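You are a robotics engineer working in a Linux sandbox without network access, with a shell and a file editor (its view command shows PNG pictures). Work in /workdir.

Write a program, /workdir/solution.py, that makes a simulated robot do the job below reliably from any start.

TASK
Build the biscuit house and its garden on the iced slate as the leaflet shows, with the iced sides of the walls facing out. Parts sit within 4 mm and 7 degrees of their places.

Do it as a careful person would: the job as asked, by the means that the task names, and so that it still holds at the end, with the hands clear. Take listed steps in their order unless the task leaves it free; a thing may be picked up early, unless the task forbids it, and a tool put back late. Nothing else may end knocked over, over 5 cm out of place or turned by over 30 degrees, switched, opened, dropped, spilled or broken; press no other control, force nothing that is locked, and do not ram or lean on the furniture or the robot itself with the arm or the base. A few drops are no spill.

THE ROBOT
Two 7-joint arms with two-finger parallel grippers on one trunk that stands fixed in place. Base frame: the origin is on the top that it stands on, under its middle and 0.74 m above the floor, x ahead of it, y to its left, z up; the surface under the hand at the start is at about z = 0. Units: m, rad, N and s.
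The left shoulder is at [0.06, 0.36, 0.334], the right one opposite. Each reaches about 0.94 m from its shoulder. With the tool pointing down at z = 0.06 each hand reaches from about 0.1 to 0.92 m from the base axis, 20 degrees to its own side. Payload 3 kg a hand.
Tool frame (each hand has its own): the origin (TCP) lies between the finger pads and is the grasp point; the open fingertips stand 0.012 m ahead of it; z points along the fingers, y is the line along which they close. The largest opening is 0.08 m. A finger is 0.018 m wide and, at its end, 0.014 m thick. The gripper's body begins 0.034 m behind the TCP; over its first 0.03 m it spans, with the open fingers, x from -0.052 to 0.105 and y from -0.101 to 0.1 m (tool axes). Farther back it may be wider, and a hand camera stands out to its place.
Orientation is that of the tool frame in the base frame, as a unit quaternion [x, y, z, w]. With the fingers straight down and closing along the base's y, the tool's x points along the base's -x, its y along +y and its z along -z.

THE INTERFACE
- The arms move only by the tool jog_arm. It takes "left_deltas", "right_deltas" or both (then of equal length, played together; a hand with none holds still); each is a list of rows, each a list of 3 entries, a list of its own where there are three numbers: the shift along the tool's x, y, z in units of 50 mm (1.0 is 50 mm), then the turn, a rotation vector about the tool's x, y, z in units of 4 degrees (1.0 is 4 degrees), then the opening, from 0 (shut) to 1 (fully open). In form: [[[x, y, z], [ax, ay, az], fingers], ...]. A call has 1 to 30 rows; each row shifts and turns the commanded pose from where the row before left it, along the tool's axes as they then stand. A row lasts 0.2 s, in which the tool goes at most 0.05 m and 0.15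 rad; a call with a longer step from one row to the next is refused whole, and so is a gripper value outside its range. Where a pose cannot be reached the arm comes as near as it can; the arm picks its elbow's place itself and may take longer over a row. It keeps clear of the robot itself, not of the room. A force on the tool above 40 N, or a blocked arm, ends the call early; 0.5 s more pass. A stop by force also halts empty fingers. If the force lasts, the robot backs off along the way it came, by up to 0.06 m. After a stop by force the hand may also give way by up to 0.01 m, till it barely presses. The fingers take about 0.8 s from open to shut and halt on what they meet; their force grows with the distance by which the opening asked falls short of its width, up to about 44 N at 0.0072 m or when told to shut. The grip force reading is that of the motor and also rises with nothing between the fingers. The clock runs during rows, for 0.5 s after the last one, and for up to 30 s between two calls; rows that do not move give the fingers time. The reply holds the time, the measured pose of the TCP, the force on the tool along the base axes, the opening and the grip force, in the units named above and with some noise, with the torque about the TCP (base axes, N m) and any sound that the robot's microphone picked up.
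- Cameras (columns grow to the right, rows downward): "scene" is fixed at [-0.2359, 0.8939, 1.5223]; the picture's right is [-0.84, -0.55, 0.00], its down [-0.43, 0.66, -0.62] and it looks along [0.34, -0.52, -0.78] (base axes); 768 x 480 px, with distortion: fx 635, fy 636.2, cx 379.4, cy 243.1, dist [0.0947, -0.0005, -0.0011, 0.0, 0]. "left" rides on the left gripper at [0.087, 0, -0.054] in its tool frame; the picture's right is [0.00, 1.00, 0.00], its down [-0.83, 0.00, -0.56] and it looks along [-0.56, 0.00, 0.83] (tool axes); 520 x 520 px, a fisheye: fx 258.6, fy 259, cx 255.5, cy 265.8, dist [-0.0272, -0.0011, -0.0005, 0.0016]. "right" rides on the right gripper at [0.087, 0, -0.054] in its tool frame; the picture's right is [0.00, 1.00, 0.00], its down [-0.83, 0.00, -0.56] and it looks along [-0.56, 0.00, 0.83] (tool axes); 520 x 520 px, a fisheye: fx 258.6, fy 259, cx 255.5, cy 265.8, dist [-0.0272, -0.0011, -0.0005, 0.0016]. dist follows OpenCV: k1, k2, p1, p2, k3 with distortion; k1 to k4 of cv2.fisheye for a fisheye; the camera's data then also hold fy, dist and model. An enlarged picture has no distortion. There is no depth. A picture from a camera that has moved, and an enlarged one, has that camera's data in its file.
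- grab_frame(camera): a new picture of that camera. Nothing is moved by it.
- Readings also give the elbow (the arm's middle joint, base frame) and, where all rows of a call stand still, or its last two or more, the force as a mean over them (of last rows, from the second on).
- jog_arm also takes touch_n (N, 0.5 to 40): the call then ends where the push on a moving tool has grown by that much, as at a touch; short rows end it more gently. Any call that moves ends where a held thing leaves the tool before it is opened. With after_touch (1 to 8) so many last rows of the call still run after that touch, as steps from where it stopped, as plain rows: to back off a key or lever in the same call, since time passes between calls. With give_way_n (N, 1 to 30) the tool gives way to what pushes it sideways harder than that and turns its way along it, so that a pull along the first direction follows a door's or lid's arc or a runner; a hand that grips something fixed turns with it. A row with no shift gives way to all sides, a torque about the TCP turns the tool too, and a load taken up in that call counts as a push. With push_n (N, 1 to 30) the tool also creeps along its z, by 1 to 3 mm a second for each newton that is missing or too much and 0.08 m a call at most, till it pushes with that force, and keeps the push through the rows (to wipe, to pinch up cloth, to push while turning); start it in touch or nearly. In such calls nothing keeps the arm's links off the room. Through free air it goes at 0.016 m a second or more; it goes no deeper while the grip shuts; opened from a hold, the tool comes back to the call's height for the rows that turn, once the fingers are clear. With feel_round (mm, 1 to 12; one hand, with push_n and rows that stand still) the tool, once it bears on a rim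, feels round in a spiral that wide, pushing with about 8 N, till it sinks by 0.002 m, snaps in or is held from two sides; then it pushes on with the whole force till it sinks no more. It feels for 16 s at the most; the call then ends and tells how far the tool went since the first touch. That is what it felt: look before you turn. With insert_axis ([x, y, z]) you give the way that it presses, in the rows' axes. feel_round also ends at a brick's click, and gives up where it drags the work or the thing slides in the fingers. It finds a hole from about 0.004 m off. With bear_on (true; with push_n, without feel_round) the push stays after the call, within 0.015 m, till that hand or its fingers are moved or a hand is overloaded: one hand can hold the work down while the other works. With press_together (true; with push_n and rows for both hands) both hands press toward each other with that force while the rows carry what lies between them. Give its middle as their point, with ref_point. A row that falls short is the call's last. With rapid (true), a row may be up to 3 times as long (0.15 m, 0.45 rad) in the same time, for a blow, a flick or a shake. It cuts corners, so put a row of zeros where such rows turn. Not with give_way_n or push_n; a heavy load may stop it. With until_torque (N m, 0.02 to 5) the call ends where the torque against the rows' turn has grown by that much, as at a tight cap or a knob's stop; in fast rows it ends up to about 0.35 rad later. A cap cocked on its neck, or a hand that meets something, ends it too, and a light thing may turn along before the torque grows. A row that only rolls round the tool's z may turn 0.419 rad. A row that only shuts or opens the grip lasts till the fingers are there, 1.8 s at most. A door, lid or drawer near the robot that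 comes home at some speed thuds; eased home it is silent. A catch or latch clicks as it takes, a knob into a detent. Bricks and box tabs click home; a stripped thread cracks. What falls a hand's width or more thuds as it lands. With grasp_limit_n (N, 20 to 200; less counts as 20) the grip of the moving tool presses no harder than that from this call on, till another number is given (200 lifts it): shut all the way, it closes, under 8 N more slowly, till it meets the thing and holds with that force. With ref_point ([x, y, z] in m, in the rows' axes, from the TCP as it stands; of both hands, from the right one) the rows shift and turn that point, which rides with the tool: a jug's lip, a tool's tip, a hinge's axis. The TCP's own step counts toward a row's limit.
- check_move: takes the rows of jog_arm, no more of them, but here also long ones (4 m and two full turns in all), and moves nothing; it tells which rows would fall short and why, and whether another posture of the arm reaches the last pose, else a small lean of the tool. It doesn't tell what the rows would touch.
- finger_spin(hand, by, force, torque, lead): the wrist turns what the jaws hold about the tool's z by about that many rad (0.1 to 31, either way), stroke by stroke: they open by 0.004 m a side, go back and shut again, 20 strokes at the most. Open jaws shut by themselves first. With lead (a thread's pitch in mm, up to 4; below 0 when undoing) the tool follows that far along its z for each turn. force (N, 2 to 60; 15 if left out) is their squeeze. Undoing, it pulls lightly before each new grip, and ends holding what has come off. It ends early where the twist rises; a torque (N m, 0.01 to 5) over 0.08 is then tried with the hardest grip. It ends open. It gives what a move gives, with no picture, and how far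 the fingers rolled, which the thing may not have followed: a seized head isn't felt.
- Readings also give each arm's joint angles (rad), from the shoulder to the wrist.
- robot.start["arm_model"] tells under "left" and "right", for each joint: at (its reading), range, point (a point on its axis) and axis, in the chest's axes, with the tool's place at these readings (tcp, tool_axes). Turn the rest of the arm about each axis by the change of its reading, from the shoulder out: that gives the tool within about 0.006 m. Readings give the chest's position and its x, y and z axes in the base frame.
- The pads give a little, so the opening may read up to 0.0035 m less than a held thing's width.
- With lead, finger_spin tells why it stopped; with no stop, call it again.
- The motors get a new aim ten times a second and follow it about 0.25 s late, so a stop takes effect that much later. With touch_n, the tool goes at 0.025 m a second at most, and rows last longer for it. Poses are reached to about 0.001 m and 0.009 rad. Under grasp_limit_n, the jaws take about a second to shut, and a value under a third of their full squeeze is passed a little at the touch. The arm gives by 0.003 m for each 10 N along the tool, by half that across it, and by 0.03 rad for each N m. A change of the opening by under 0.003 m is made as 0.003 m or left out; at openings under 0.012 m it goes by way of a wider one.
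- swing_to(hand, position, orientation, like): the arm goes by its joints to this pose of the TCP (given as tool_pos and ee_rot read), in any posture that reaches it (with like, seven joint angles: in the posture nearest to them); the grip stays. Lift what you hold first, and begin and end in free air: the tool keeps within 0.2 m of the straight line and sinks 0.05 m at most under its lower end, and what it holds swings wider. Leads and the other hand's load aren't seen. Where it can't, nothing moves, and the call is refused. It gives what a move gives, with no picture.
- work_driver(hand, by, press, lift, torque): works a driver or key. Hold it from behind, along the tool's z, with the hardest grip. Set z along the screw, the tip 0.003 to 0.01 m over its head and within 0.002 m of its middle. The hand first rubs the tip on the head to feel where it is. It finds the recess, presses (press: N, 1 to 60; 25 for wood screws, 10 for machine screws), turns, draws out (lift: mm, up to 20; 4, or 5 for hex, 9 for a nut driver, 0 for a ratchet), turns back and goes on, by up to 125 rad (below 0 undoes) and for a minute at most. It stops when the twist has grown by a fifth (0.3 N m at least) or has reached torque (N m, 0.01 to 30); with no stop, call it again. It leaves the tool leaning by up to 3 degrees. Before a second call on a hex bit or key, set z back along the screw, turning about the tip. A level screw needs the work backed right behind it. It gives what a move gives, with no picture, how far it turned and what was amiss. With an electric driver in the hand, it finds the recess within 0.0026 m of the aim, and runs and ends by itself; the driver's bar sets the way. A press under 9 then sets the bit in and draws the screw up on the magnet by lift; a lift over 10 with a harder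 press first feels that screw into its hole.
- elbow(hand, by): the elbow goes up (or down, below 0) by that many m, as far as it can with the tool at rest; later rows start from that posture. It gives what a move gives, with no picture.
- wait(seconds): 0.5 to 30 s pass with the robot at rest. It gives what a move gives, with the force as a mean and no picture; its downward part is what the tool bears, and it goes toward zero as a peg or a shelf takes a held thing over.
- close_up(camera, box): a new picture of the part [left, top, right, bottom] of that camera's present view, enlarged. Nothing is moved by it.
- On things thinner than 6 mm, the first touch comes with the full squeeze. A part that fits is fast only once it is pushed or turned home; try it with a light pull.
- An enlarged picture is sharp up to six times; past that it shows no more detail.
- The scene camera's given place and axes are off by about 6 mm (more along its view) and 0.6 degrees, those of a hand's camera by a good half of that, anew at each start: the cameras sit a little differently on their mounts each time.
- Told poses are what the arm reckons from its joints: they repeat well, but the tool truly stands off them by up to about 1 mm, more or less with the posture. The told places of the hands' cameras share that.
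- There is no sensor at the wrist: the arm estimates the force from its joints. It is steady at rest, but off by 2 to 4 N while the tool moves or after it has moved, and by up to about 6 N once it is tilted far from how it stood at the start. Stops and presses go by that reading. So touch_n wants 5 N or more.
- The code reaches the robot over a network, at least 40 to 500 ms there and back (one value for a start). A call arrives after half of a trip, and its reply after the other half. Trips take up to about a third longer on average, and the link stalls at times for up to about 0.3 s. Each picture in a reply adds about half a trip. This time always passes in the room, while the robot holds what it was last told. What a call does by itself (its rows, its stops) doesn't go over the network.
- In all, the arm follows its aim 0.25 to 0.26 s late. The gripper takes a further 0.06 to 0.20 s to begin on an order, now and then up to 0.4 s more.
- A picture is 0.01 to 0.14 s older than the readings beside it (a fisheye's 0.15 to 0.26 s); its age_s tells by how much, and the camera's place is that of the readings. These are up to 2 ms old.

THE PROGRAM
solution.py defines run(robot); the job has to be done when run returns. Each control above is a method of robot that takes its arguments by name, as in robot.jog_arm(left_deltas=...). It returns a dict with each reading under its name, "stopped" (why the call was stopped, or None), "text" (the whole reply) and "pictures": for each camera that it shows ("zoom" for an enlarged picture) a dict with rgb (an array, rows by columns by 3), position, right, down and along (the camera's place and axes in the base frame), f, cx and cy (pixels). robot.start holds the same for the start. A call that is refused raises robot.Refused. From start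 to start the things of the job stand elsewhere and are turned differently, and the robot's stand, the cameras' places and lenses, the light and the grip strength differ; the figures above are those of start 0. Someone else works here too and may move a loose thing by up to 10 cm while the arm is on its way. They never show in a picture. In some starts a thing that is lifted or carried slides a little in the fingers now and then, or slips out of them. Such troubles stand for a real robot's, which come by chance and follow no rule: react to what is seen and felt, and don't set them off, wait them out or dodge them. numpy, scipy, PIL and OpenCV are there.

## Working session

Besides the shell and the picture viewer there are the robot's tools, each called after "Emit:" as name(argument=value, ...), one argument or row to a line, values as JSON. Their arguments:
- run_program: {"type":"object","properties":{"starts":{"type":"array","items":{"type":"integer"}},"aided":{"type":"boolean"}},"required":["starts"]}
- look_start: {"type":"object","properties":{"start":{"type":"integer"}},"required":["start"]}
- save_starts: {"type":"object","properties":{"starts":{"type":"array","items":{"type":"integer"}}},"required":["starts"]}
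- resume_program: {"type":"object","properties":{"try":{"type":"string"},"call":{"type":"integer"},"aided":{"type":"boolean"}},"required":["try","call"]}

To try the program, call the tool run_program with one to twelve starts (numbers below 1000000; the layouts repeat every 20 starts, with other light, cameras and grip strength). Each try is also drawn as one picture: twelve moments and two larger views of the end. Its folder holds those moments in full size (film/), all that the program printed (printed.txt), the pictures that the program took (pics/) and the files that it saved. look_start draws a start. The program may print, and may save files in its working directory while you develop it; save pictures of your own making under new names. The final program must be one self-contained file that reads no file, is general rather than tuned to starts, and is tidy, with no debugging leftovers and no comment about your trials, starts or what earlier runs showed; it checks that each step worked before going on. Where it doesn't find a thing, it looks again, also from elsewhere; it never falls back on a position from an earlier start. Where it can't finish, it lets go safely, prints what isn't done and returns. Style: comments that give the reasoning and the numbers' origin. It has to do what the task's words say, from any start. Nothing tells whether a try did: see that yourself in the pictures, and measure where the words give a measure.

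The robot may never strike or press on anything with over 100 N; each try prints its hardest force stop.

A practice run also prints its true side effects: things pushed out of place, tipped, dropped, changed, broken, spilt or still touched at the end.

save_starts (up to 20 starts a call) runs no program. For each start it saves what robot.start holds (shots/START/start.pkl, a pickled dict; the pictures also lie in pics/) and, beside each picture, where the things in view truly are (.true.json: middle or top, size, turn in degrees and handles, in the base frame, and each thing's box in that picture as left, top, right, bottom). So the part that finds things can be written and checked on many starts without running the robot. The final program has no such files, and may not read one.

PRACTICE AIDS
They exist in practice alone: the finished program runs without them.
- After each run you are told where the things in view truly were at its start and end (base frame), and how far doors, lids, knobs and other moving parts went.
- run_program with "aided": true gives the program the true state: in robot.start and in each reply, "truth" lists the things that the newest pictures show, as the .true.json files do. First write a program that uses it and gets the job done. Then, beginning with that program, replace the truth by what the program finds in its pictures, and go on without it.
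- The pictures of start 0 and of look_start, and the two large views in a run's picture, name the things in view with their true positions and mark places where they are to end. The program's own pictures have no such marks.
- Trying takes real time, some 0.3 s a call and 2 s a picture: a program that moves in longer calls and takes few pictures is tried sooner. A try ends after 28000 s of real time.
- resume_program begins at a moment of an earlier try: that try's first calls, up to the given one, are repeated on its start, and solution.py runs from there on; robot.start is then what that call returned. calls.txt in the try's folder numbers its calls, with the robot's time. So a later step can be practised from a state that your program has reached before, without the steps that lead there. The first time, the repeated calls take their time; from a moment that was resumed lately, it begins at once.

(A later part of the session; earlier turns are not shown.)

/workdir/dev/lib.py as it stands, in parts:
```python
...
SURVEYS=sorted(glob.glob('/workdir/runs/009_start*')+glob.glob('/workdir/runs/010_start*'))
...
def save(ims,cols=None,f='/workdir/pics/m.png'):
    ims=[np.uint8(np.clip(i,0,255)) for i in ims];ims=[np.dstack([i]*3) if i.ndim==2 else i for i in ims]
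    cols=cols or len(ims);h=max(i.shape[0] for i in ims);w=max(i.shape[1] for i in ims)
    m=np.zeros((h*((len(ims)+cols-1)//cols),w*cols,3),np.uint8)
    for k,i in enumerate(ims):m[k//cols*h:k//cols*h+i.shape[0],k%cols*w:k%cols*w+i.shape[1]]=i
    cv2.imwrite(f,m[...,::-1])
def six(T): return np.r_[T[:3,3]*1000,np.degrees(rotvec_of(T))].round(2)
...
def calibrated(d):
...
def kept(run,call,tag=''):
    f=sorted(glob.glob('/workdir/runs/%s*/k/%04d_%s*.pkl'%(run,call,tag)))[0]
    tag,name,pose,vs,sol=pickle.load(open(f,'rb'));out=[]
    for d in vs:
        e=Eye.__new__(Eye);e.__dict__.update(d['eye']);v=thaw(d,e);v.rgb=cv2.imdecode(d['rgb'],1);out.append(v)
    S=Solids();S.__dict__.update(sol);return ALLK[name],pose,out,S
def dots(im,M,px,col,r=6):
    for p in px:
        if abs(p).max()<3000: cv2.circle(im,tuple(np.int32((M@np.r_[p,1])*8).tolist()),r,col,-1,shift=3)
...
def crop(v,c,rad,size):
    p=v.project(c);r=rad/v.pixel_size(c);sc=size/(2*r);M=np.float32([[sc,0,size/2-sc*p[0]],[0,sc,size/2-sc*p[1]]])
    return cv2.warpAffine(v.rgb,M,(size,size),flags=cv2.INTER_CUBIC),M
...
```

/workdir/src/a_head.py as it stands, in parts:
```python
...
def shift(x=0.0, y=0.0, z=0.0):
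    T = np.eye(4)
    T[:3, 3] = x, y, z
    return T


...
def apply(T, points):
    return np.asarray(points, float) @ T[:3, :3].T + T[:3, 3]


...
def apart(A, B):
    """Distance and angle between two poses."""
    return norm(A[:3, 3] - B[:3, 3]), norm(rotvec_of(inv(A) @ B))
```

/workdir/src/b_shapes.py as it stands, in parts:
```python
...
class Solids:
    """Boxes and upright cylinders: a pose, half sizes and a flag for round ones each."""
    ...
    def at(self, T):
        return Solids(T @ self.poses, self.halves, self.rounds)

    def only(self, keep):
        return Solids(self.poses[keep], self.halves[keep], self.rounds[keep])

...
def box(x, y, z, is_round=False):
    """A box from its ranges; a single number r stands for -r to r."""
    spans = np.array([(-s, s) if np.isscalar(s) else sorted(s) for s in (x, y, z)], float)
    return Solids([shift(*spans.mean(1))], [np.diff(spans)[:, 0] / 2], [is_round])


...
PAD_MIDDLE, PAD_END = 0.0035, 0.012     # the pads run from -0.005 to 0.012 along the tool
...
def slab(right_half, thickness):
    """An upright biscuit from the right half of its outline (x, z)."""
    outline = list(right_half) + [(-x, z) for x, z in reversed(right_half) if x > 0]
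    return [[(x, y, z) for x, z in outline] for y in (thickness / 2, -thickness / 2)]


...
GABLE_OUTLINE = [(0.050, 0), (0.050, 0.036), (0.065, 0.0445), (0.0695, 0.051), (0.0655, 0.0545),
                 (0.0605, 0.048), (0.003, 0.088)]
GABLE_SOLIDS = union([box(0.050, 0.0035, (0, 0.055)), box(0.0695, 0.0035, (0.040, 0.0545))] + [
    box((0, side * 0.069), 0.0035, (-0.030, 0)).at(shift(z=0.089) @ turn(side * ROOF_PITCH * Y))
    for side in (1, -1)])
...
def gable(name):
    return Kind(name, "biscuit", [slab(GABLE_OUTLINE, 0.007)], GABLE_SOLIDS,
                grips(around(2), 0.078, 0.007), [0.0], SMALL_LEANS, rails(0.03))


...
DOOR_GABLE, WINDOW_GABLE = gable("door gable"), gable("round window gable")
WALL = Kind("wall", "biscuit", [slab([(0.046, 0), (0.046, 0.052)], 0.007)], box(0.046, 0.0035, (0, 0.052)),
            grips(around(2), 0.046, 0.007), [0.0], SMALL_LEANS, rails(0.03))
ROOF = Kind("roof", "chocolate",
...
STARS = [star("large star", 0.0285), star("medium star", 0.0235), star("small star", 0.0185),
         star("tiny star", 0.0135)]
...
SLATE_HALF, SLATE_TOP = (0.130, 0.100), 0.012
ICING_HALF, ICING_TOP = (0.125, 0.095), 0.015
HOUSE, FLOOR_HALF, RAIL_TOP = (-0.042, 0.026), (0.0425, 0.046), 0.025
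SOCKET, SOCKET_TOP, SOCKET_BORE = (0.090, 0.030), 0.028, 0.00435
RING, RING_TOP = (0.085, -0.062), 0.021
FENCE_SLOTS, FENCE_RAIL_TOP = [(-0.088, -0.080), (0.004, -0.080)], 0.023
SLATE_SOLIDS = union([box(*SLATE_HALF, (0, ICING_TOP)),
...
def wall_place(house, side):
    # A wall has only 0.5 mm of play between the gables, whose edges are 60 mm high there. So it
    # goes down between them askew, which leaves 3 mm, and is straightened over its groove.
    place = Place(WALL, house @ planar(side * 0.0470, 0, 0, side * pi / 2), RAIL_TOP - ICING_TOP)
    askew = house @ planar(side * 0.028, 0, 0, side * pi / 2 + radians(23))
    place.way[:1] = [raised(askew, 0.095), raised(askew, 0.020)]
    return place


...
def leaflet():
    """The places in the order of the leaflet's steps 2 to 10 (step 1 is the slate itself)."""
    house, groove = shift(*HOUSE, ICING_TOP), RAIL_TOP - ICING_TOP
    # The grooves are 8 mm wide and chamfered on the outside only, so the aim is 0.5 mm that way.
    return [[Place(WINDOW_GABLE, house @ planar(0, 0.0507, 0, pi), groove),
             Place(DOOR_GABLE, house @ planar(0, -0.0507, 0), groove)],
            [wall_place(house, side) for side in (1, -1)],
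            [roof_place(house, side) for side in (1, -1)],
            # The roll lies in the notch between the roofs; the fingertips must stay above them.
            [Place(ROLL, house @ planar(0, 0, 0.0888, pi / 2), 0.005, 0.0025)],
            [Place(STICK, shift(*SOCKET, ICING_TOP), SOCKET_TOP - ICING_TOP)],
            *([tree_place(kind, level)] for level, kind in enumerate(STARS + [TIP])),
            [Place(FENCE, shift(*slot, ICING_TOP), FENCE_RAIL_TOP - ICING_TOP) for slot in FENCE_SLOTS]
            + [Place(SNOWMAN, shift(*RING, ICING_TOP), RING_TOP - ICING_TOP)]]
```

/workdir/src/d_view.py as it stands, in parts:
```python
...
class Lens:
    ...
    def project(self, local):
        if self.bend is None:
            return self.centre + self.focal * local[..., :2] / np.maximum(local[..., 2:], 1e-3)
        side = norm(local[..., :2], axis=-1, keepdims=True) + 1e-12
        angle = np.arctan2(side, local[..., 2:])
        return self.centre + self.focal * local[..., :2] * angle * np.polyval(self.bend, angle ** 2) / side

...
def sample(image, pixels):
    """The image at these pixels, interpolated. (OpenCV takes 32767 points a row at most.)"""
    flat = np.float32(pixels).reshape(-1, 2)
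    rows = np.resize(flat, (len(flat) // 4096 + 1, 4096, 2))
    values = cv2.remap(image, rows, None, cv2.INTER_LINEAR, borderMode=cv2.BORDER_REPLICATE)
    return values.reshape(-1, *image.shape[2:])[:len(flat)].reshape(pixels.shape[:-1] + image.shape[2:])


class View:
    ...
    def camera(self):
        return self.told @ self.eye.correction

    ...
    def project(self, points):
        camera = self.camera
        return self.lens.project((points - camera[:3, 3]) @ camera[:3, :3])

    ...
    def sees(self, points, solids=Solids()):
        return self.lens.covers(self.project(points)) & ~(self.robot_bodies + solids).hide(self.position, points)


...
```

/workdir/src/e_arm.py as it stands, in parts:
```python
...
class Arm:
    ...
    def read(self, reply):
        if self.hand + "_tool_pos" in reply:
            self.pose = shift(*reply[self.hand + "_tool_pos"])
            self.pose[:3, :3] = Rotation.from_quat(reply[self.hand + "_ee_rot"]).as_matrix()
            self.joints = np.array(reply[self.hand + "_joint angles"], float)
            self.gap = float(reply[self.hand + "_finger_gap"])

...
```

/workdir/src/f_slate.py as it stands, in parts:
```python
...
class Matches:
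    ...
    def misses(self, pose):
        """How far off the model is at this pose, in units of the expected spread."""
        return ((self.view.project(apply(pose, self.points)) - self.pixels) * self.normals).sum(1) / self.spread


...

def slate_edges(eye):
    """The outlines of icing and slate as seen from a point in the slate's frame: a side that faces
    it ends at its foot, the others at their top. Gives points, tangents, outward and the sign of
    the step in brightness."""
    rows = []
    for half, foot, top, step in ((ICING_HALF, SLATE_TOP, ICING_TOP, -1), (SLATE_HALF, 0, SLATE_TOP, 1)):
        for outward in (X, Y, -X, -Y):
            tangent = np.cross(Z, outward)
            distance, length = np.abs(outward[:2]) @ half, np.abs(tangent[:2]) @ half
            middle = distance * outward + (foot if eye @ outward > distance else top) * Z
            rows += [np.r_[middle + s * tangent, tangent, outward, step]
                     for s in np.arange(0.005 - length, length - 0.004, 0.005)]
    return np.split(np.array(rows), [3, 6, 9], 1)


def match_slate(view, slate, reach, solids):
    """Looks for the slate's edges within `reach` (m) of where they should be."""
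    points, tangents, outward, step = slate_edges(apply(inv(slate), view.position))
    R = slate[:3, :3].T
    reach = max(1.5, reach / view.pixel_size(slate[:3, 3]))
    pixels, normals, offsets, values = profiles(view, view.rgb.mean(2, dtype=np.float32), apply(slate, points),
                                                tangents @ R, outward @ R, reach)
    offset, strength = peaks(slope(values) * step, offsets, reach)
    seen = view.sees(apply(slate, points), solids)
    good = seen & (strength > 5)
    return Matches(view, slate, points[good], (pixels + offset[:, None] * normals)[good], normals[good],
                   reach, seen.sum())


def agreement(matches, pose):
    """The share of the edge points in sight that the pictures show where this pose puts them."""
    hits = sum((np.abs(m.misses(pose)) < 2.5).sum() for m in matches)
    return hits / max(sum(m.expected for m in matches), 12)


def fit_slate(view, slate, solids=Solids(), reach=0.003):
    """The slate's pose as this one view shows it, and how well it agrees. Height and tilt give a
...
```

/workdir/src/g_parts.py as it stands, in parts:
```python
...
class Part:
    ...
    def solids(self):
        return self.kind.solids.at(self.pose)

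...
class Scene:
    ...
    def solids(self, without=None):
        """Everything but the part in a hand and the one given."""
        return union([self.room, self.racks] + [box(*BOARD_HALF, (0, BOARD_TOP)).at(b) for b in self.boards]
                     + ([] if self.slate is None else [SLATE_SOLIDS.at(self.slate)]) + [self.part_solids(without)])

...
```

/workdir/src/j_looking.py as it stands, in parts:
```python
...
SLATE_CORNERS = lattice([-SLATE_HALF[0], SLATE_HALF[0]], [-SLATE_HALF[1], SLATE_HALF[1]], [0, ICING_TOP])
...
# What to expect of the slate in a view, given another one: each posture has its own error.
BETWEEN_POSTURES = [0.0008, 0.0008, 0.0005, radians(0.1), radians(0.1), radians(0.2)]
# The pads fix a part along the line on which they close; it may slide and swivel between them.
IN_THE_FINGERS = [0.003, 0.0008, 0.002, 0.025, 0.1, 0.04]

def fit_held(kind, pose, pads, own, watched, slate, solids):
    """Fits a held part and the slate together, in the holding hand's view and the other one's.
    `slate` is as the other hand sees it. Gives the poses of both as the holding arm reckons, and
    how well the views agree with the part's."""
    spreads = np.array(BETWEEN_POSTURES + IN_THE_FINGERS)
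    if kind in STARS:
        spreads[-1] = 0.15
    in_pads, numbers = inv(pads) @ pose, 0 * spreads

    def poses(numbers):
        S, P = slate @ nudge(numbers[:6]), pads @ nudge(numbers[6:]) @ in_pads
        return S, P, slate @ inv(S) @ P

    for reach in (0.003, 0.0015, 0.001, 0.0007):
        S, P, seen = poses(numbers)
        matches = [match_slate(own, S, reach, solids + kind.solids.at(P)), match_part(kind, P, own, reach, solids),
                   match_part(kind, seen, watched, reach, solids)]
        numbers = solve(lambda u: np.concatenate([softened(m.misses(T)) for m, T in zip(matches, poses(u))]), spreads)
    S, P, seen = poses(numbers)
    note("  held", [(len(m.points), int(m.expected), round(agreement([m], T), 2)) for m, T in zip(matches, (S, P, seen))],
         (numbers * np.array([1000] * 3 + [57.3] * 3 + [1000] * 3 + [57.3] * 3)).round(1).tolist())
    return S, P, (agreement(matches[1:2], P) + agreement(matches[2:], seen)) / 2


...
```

View /workdir/pics/m.png

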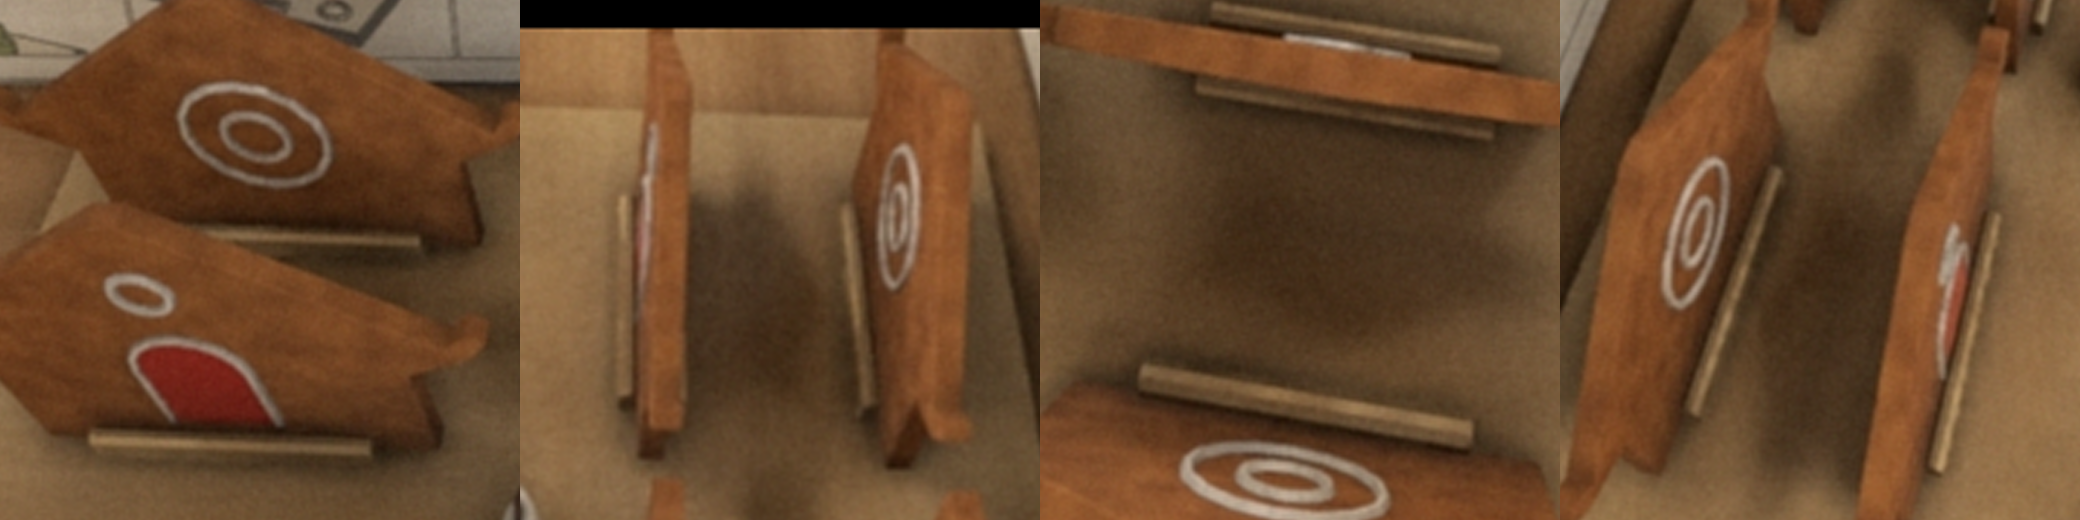

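```bash
cd /workdir && python - <<'E'
s=open('src/b_shapes.py').read()
s=s.replace("slab(GABLE_OUTLINE, 0.007)","slab(GABLE_OUTLINE, 0.006)").replace("0.078, 0.007)","0.078, 0.006)")
s=s.replace("(0.046, 0.052)], 0.007)","(0.046, 0.052)], 0.006)").replace("0.046, 0.007), [0.0]","0.046, 0.006), [0.0]")
s=s.replace("0.0035, (0, 0.055)","0.003, (0, 0.055)").replace("0.0035, (0.040","0.003, (0.040").replace("0.0035, (-0.030","0.003, (-0.030").replace("box(0.046, 0.0035,","box(0.046, 0.003,")
open('src/b_shapes.py','w').write(s)
E
cd dev; cat > t24.py <<'E'
from lib import *
V=[]
for d in SURVEYS:
    vs,eyes,slate=calibrated(d)
    for v in vs:
        if v.tag=='calz' or (v.lens.bend is None and v.sees(apply(slate,SLATE_CORNERS)).sum()>=6):
            S,a=fit_slate(v,slate)
            if a>.6:V.append((v,S,Solids()))
_,slate,_,_=kept('011',58,'survey')
for c in(75,79,102,150,154,166,236,269):
    k,T,vs,sol=kept('011',c)
    for v in vs:
        sol2=Solids();sol2=sol.only(sol.poses[:,2,3]>.03)+k.solids.at(T)
        S,a=fit_slate(v,slate,sol2);V+= [(v,S,sol2)]*3
print(len(V))
ims=[]
cuts=[(Y,HOUSE[1]+.05,X,HOUSE[0],.035),(-Y,-HOUSE[1]+.05,X,HOUSE[0],.035),(X,HOUSE[0]+.047,Y,HOUSE[1],.035),(-X,-HOUSE[0]+.047,Y,HOUSE[1],.035),(-Y,.08,X,.004,.018),(-Y,.08,X,-.088,.018),(X,.029,Y,-.08,.002),(-X,.021,Y,-.08,.002),(X,-.063,Y,-.08,.002),(-X,.113,Y,-.08,.002),(X,.125,Y,0,.08),(Y,.095,X,0,.1)]
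for n,u0,t,t0,L in cuts:
    U,H=np.meshgrid(np.arange(-.0125,.0125,.0001),np.arange(.03,.008,-.0001));tot=0*U;cnt=0*U+1e-6
    for v,S,sol in V:
        ts=np.linspace(-L,L,9);ts=ts[v.sees(apply(S,u0*n+.024*Z+np.outer(t0+ts,t)),sol)]
        if len(ts)<3:continue
        g=np.log(np.float32(v.rgb).mean(2)+10);G=np.hypot(cv2.Sobel(g,-1,1,0),cv2.Sobel(g,-1,0,1))
        s=sum(sample(G,v.project(apply(S,(u0+U)[...,None]*n+H[...,None]*Z+(t0+q)*t))) for q in ts)/len(ts)
        tot+=np.sqrt(s);cnt+=1
    im=tot/cnt;im=(im-im.min())/np.ptp(im);im=cv2.resize(np.dstack([im**1.5*255]*3),None,fx=2,fy=2)
    for k in range(10,500,40): im[::5,k]=(255,0,0)
    for k in range(0,440,40): im[k,::5]=(255,0,0)
    im[:,250]=(0,0,255);im[100]=(0,0,255);ims.append(im)
save(ims,4)
E
python t24.py
```

```text
96
```

View /workdir/pics/m.png

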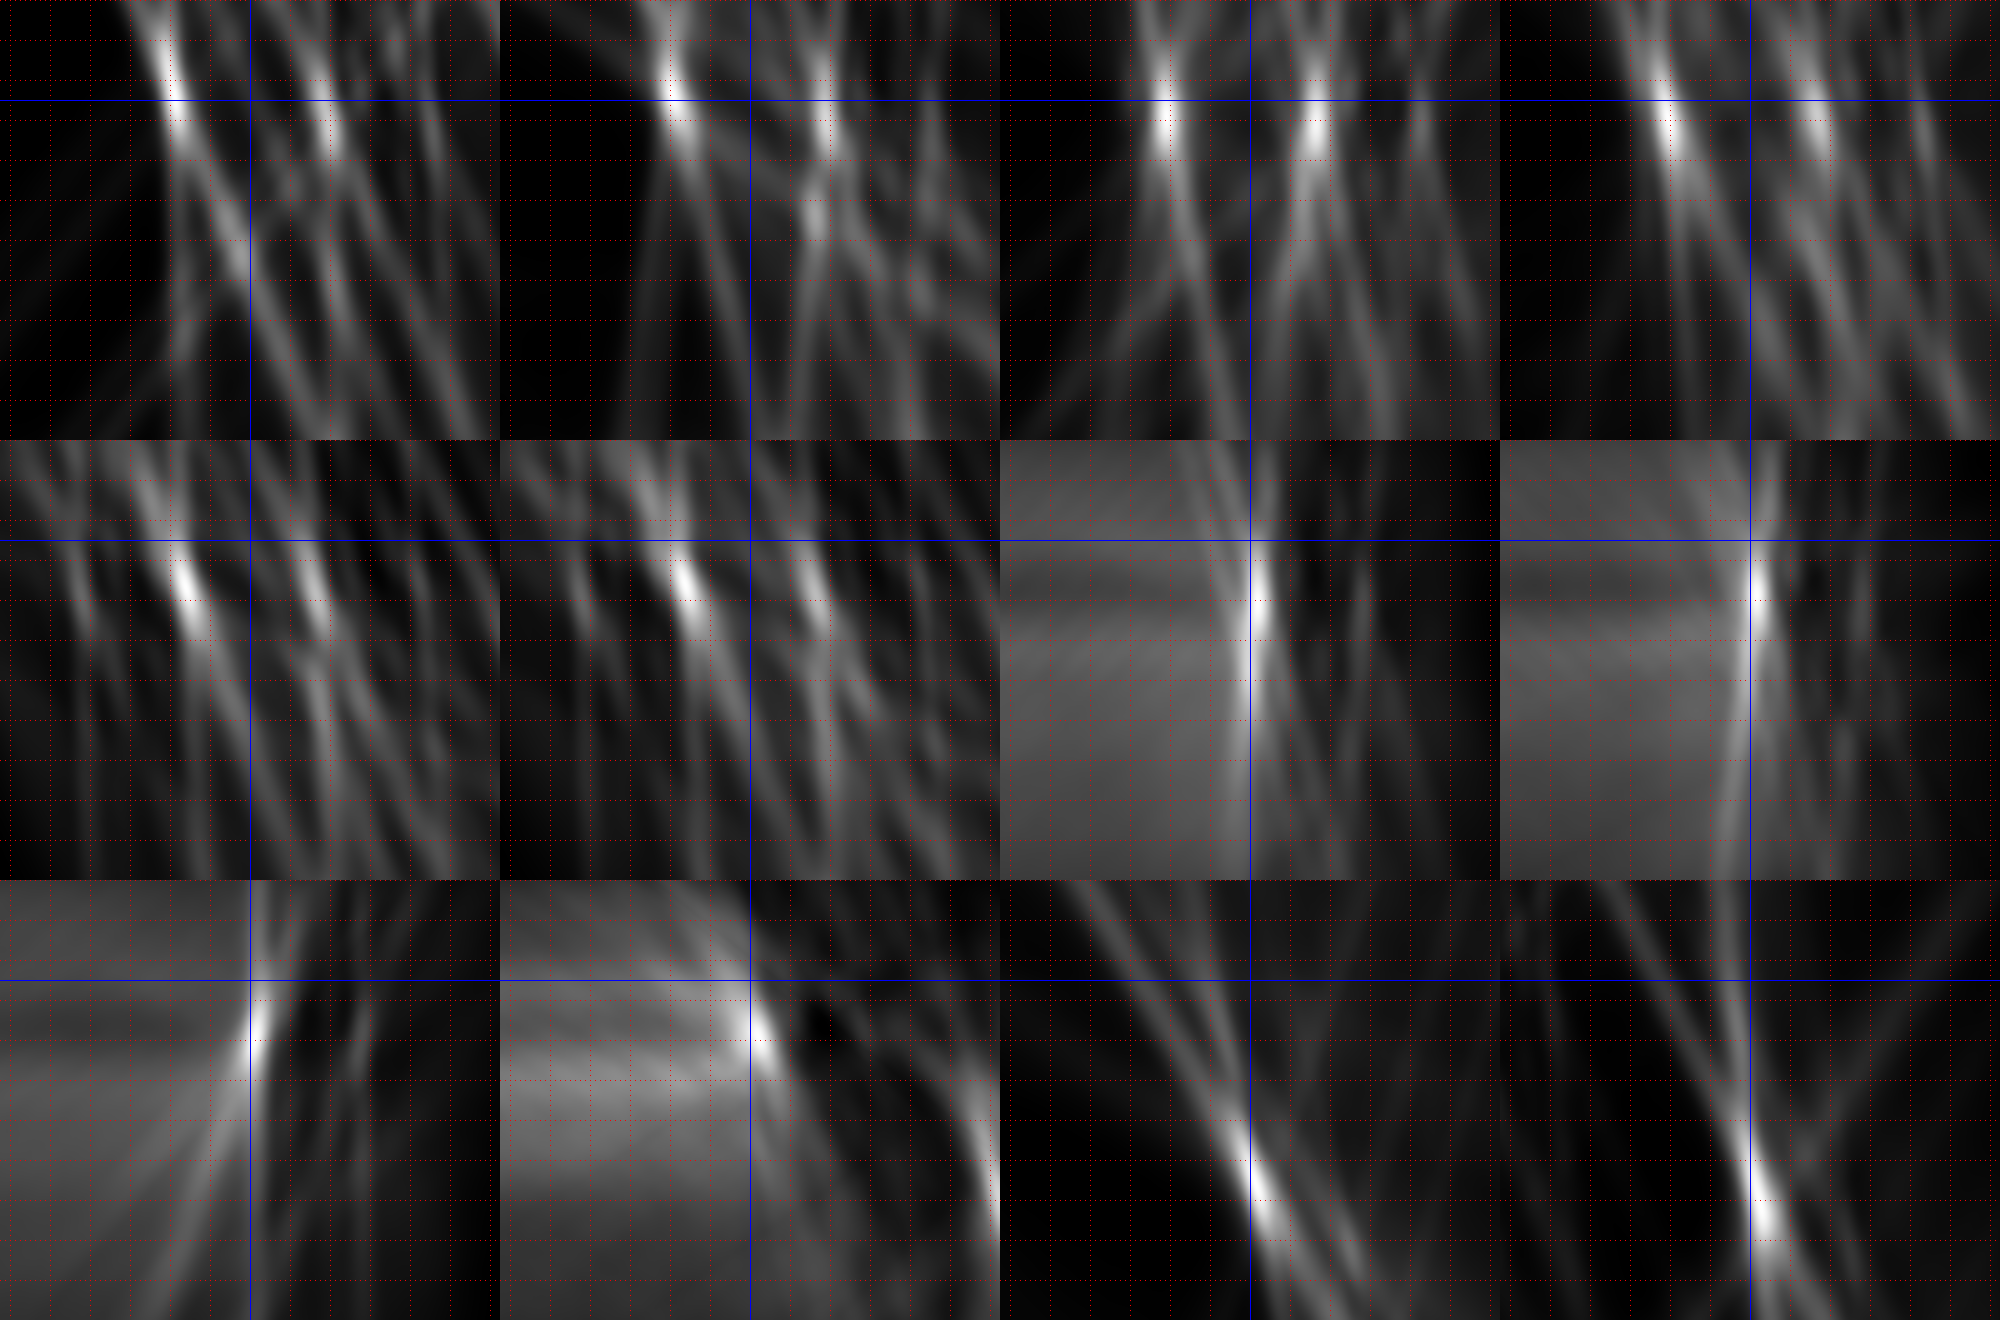

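```bash
cd /workdir && python - <<'E'
s=open('src/b_shapes.py').read()
s=s.replace("(-0.042, 0.026), (0.0425, 0.046), 0.025","(-0.042, 0.026), (0.0428, 0.0463), 0.025")
s=s.replace("FENCE_SLOTS, FENCE_RAIL_TOP = [(-0.088, -0.080), (0.004, -0.080)], 0.023","FENCE_SLOTS, FENCE_SLOT_HALF, FENCE_RAIL_TOP = [(-0.088, -0.080), (0.004, -0.080)], (0.0253, 0.0032), 0.023")
s=s.replace("0.0507","0.0501").replace("side * 0.0470, 0, 0","side * 0.0466, 0, 0")
s=s.replace("    # The grooves are 8 mm wide and chamfered on the outside only, so the aim is 0.5 mm that way.\n","")
open('src/b_shapes.py','w').write(s)
s=open('src/f_slate.py').read()
a=s.index('def slate_edges');b=s.index('def match_slate')
s=s[:a]+'''def slate_edges(eye):
    """The slate's edges as seen from a point in its frame: points, tangents, outward directions
    and the sign of the step in brightness. A side of slate or icing that faces the eye ends at
    its foot; the house's floor and the fences' slots show by the shade under their top edges."""
    rectangles = [((0, 0), ICING_HALF, SLATE_TOP, ICING_TOP, -1, 0.005), ((0, 0), SLATE_HALF, 0, SLATE_TOP, 1, 0.005),
                  (HOUSE, FLOOR_HALF, RAIL_TOP, RAIL_TOP, -1, 0.003)]
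    rectangles += [(slot, FENCE_SLOT_HALF, FENCE_RAIL_TOP, FENCE_RAIL_TOP, 1, 0.002) for slot in FENCE_SLOTS]
    rows = []
    for centre, half, foot, top, step, spacing in rectangles:
        for outward in (X, Y, -X, -Y):
            tangent = np.cross(Z, outward)
            middle, length = np.r_[centre, 0] + np.r_[half, 0] * outward, np.abs(tangent[:2]) @ half - spacing
            middle += (foot if (eye - middle) @ outward > 0 else top) * Z
            rows += [np.r_[middle + s * tangent, tangent, outward, step]
                     for s in np.linspace(-length, length, int(2 * length / spacing) + 1)]
    return np.split(np.array(rows), [3, 6, 9], 1)


'''+s[b:]
open('src/f_slate.py','w').write(s)
s=open('src/j_looking.py').read()
s=s.replace("[0.0008, 0.0008, 0.0005, radians(0.1), radians(0.1), radians(0.2)]","[0.0015, 0.0015, 0.0008, radians(0.15), radians(0.15), radians(0.25)]")
s=s.replace("IN_THE_FINGERS = [0.003, 0.0008, 0.002, 0.025, 0.1, 0.04]","IN_THE_FINGERS = [0.003, 0.001, 0.002, 0.02, 0.1, 0.04]")
s=s.replace('''    if kind in STARS:
        spreads[-1] = 0.15
''','''    if kind in STARS:
        spreads[11] = 0.15
    elif kind.colours == "biscuit":     # gripped by its faces, it lies flat on the pads
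        spreads[[9, 11]] = 0.004
''')
s=s.replace("round(agreement([m], T), 2)","float(round(agreement([m], T), 2))")
open('src/j_looking.py','w').write(s)
E
cd dev; cat > t25.py <<'E'
from lib import *
import lib
_,slate,_,_=kept('011',58,'survey');L=[]
lib.note=lambda *w:L.append(w)
ims=[]
for c in(75,79,82,86,90,98,102,110,114,117,125,150,154,162,166,174,178,186,190,198,202,210,236,241,249,269,274,282):
    k,T,(own,w),sol=kept('011',c);pads=own.tool@shift(z=PAD_MIDDLE)
    if c in(75,150,236,269):G=inv(T)@own.tool;G=np.linalg.inv(np.eye(4))@G;G[1,3]=0;R=Rotation.from_matrix(G[:3,:3]).as_rotvec();print()
    parts=sol.only(sol.poses[:,2,3]>.03)
    Sw,a=fit_slate(w,slate,parts+k.solids.at(T))
    S,P,ag=fit_held(k,own.tool@inv(G),pads,own,w,Sw,sol)
    goal=[p.pose for s in leaflet() for p in s if p.kind is k];goal=min(goal,key=lambda g:apart(S@g,P)[1])
    print(c,'%.2f'%a,L[-1][1],'grasp',six(inv(P)@own.tool@inv(G)),'at',six(inv(S@goal)@P)[:3],'slate',six(inv(slate)@S)[[0,1,2,5]])
    if c in(79,154):
        for v,Q in((own,S),(w,Sw)):
            im,M=crop(v,v.position+v.camera[:3,2]*.2,.2*260/v.lens.focal[0],1000);m=match_slate(v,Q,.001,sol+k.solids.at(P));dots(im,M,v.project(apply(Q,slate_edges(apply(inv(Q),v.position))[0])),(0,0,255),8)
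            e=abs(m.misses(Q))<2.5;dots(im,M,m.pixels[e],(0,255,0),8);dots(im,M,m.pixels[~e],(255,0,0),12);ims.append(im[::-1,::-1])
save(ims[:2],2)
E
python t25.py
```

```text
75 0.83 [(434, 494, 0.86), (109, 112, 0.97), (124, 128, 0.91)] grasp [ 0.1   1.04  0.15  0.19 -0.06  0.1 ] at [  0.22  -1.67 145.37] slate [ 0.17  0.15 -0.56  0.02]
79 0.83 [(323, 405, 0.8), (97, 103, 0.91), (163, 170, 0.92)] grasp [-1.    0.13  0.19 -0.51  0.32  0.15] at [ 0.5   0.16 21.04] slate [ 0.32  0.91 -0.24  0.08]
82 0.84 [(320, 414, 0.77), (96, 102, 0.91), (160, 169, 0.92)] grasp [-0.7   0.31 -0.13 -0.46  0.35 -0.  ] at [-2.75 -2.46 24.41] slate [ 0.24  0.85 -0.18  0.07]
86 0.83 [(315, 408, 0.77), (107, 111, 0.95), (106, 111, 0.87)] grasp [ 0.73  0.59  1.16 -0.16 -0.55 -0.14] at [-4.91 -2.58  8.61] slate [ 0.4   0.82 -0.18  0.06]
90 0.83 [(257, 350, 0.73), (105, 108, 0.97), (159, 167, 0.93)] grasp [-0.8   0.09 -0.22 -0.53  0.4   0.06] at [ 0.4  -2.09 24.14] slate [ 0.37  0.73 -0.42  0.08]
98 0.83 [(319, 403, 0.79), (97, 103, 0.93), (109, 112, 0.94)] grasp [ 0.06  0.43  0.47 -0.27  0.01 -0.1 ] at [-2.24 -2.22  9.16] slate [ 0.38  0.73 -0.2   0.07]
102 0.83 [(215, 302, 0.71), (94, 100, 0.92), (161, 165, 0.95)] grasp [-1.16  0.07 -0.42 -0.54  0.56  0.14] at [ 0.7  -1.37 24.28] slate [ 0.29  0.59 -0.41  0.07]
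110 0.82 [(313, 396, 0.78), (92, 104, 0.83), (110, 112, 0.95)] grasp [-0.25  0.51  0.53 -0.25  0.25 -0.09] at [-2.09 -2.53  9.45] slate [ 0.27  0.67 -0.09  0.08]
114 0.83 [(304, 388, 0.78), (93, 98, 0.91), (163, 168, 0.94)] grasp [-1.22  0.01 -0.17 -0.57  0.51  0.11] at [ 2.18 -1.12 24.15] slate [ 0.23  0.73 -0.11  0.07]
117 0.84 [(236, 323, 0.72), (98, 102, 0.93), (163, 170, 0.94)] grasp [-1.07  0.2  -0.19 -0.49  0.61  0.1 ] at [ 0.33 -0.96 22.89] slate [ 0.57  0.75 -0.18  0.05]
125 0.83 [(310, 391, 0.79), (99, 108, 0.89), (105, 109, 0.95)] grasp [-0.2   0.43  0.54 -0.27  0.26 -0.12] at [-0.47 -1.56  0.92] slate [ 0.14  0.73 -0.11  0.05]

150 0.72 [(423, 424, 1.0), (102, 103, 0.97), (152, 167, 0.85)] grasp [ 0.18  0.31  0.08  0.06 -0.05 -0.12] at [ -1.24   0.9  142.94] slate [-0.   -0.12 -1.   -0.05]
154 0.70 [(304, 333, 0.91), (102, 105, 0.97), (186, 189, 0.96)] grasp [-0.1   0.96  0.4   0.5   0.14 -0.24] at [-0.12 -1.57 22.36] slate [ 0.2  -0.16 -0.23 -0.1 ]
162 0.70 [(296, 326, 0.91), (103, 103, 0.95), (177, 180, 0.95)] grasp [-0.35  0.76  0.09  0.38  0.19 -0.17] at [ 0.2   1.57 10.33] slate [ 0.28 -0.09 -0.31 -0.07]
166 0.70 [(300, 330, 0.91), (101, 103, 0.98), (186, 189, 0.96)] grasp [-0.4   0.79 -0.06  0.38  0.36 -0.22] at [-0.39  0.54 23.53] slate [ 0.23 -0.15 -0.59 -0.09]
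174 0.71 [(297, 327, 0.91), (102, 105, 0.95), (178, 180, 0.96)] grasp [-0.93  0.83  0.09  0.41  0.6  -0.2 ] at [-0.28  1.83 10.32] slate [ 0.44 -0.19 -0.23 -0.07]
178 0.70 [(307, 337, 0.91), (103, 103, 0.99), (185, 191, 0.95)] grasp [-0.9   0.87 -0.09  0.43  0.78 -0.21] at [ 0.38  0.51 22.67] slate [-0.03 -0.21 -0.24 -0.09]
186 0.69 [(296, 326, 0.91), (103, 105, 0.95), (174, 178, 0.96)] grasp [-1.32  0.78  0.14  0.37  0.9  -0.18] at [ 0.64  1.56 10.32] slate [ 0.11  0.09 -0.19 -0.08]
190 0.70 [(300, 330, 0.91), (104, 104, 0.97), (186, 189, 0.96)] grasp [-1.29  0.9   0.53  0.46  1.11 -0.23] at [-0.29  0.69 23.25] slate [ 0.19 -0.16 -0.34 -0.05]
198 0.68 [(294, 324, 0.91), (95, 98, 0.88), (128, 130, 0.93)] grasp [-1.3   0.47  0.23  0.21  0.95 -0.05] at [-0.24  0.44  7.84] slate [ 0.14 -0.2  -0.46 -0.09]
202 0.69 [(299, 328, 0.91), (102, 102, 0.98), (187, 190, 0.96)] grasp [-1.33  0.64  0.6   0.3   1.07 -0.21] at [-0.77  0.35 22.61] slate [ 0.08 -0.05 -0.43 -0.09]
210 0.66 [(292, 322, 0.91), (94, 97, 0.95), (122, 123, 0.9)] grasp [-1.27  0.58  0.18  0.25  1.08 -0.03] at [-0.16  1.4   1.75] slate [ 0.13 -0.27 -0.42 -0.08]

236 0.73 [(385, 420, 0.9), (75, 111, 0.63), (132, 134, 0.99)] grasp [-0.11  0.19 -0.1  -0.13  0.04  0.41] at [ -0.03  17.91 175.85] slate [ 0.23 -0.31 -0.59 -0.05]
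241 0.79 [(173, 246, 0.68), (26, 55, 0.47), (75, 103, 0.72)] grasp [ 0.35  0.79  0.55  0.21  0.29 -0.07] at [-0.56 18.33 18.65] slate [ 0.74 -0.4   0.02 -0.02]
249 0.83 [(182, 208, 0.74), (20, 43, 0.47), (13, 13, 1.0)] grasp [-0.45  0.37 -0.12 -0.   -0.    0.15] at [1.23 0.97 1.67] slate [ 0.9  -0.73  0.01 -0.04]

269 0.78 [(424, 424, 0.99), (120, 124, 0.94), (135, 135, 0.97)] grasp [-0.78  0.42 -0.19  0.12  0.05  0.62] at [  1.07  20.18 176.4 ] slate [ 0.25 -0.42 -0.65 -0.01]
274 0.76 [(266, 291, 0.91), (53, 54, 0.76), (87, 107, 0.81)] grasp [-0.39  0.29  0.05  0.06 -0.03  0.28] at [ 0.05 17.74 19.66] slate [ 0.1  -0.17 -0.05  0.02]
282 0.82 [(195, 198, 0.98), (61, 63, 0.97), (31, 34, 0.88)] grasp [-0.33  0.29  0.15  0.   -0.34  0.62] at [-0.67 -1.18  0.44] slate [ 0.1   0.1   0.03 -0.01]
```

View /workdir/pics/m.png

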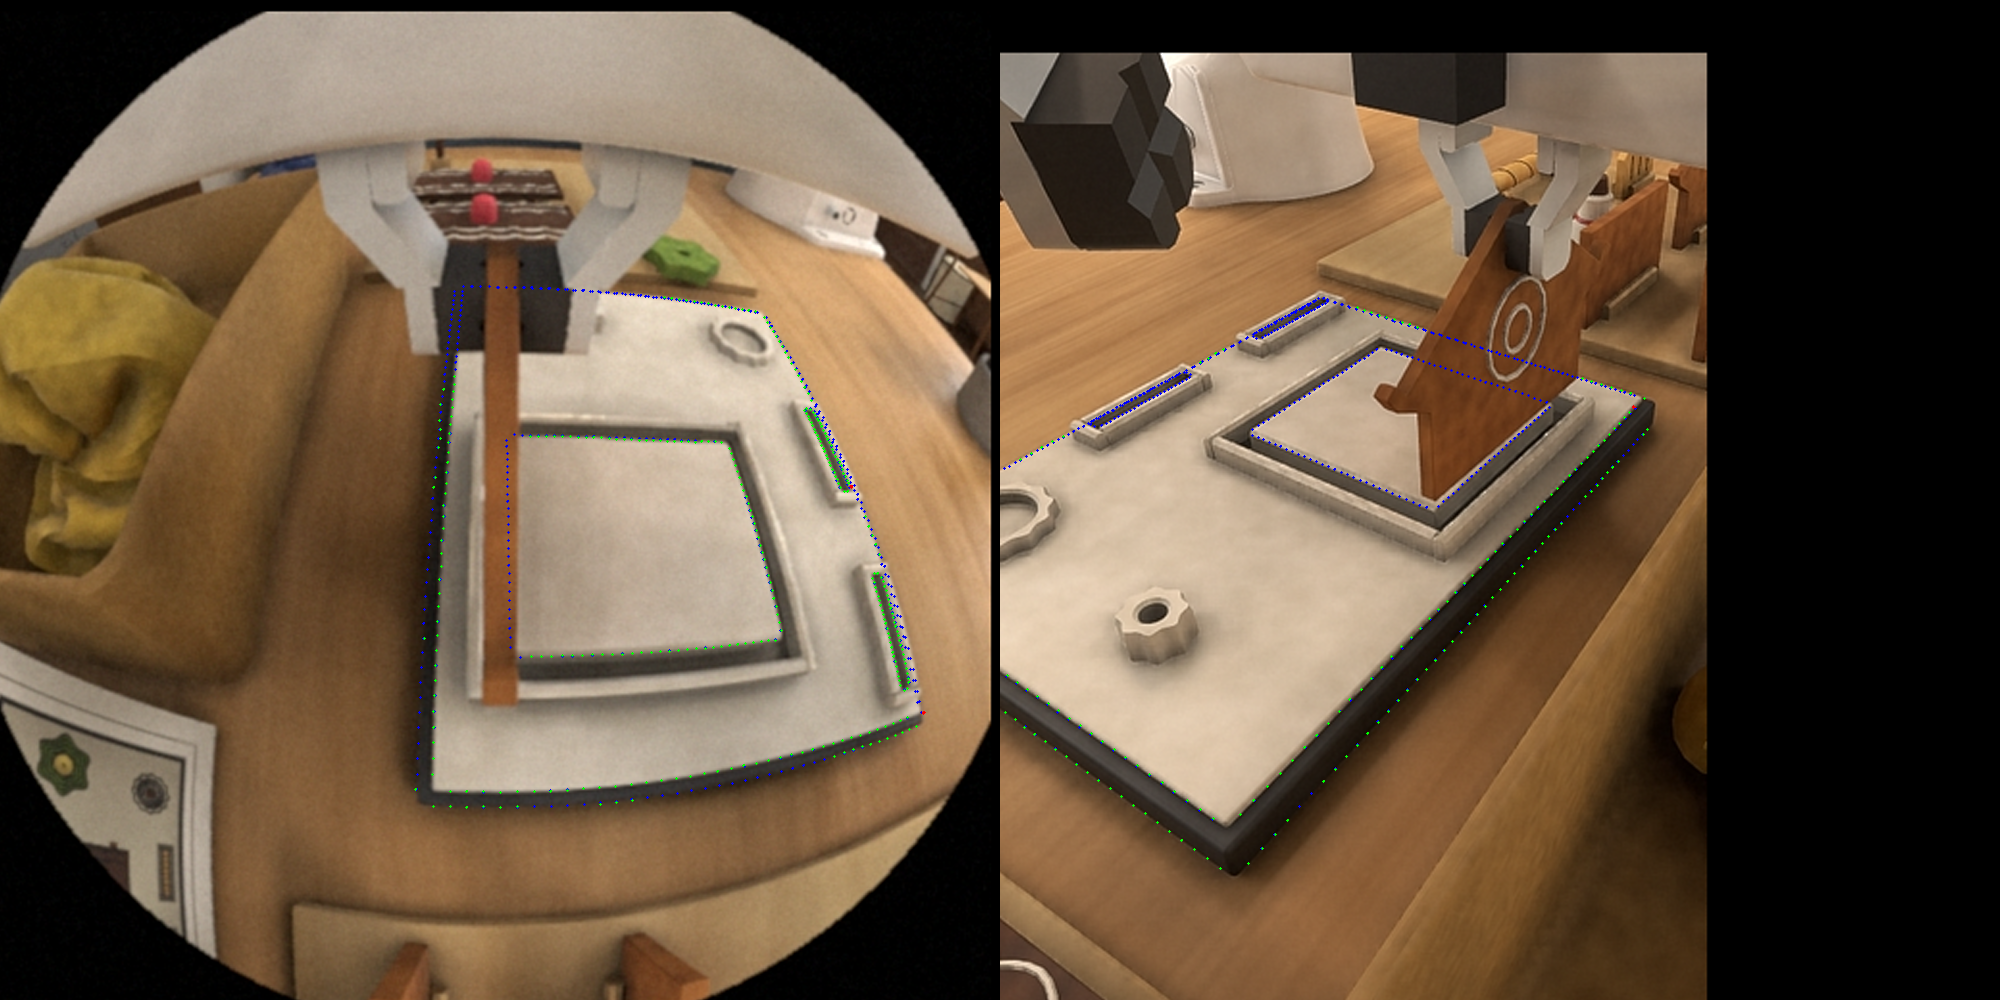

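```bash
cd /workdir && sed -n '283,312p' runs/011_start3/calls.txt | tr '\n' ';'; ls runs/011_start3/film; ls runs/011_start3/pics | tail -22 | tr '\n' ' '; cd dev; python -c "
from lib import *
ims=[cv2.imread(f)[...,::-1] for f in sorted(glob.glob('../runs/011_start3/film/10*.png'))]+[cv2.imread('../shots/3/pics/'+f)[...,::-1] for f in os.listdir('../shots/3/pics') if f.endswith('scene.png')]
save(ims,2)"
```

```text
283 410.8 s jog_arm;284 412.8 s jog_arm;285 413.9 s jog_arm;286 414.0 s close_up;287 414.4 s grab_frame;288 418.6 s jog_arm;289 421.5 s swing_to;290 422.9 s swing_to;291 424.0 s swing_to;292 426.5 s swing_to;293 429.0 s swing_to;294 430.7 s jog_arm;295 430.8 s close_up;296 432.3 s jog_arm;297 433.1 s jog_arm;298 434.0 s jog_arm;299 434.8 s jog_arm;300 435.7 s jog_arm;301 437.8 s jog_arm;302 439.8 s jog_arm;303 441.6 s jog_arm;304 443.7 s jog_arm;305 448.9 s swing_to;306 451.3 s jog_arm;307 453.1 s swing_to;308 455.6 s swing_to;309 460.1 s swing_to;310 461.3 s wait;311 461.4 s close_up;312 461.8 s grab_frame;00_0s.png
01_23s.png
02_47s.png
03_71s.png
04_125s.png
05_156s.png
06_184s.png
07_229s.png
08_284s.png
09_353s.png
10_436s.png
11_520s.png
351_zoom.json 351_zoom.png 352_left.json 352_left.png 355_zoom.json 355_zoom.png 356_left.json 356_left.png 358_zoom.json 358_zoom.png 359_left.json 359_left.png 366_zoom.json 366_zoom.png 367_left.json 367_left.png 371_zoom.json 371_zoom.png 372_left.json 372_left.png 379_zoom.json 379_zoom.png 
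```

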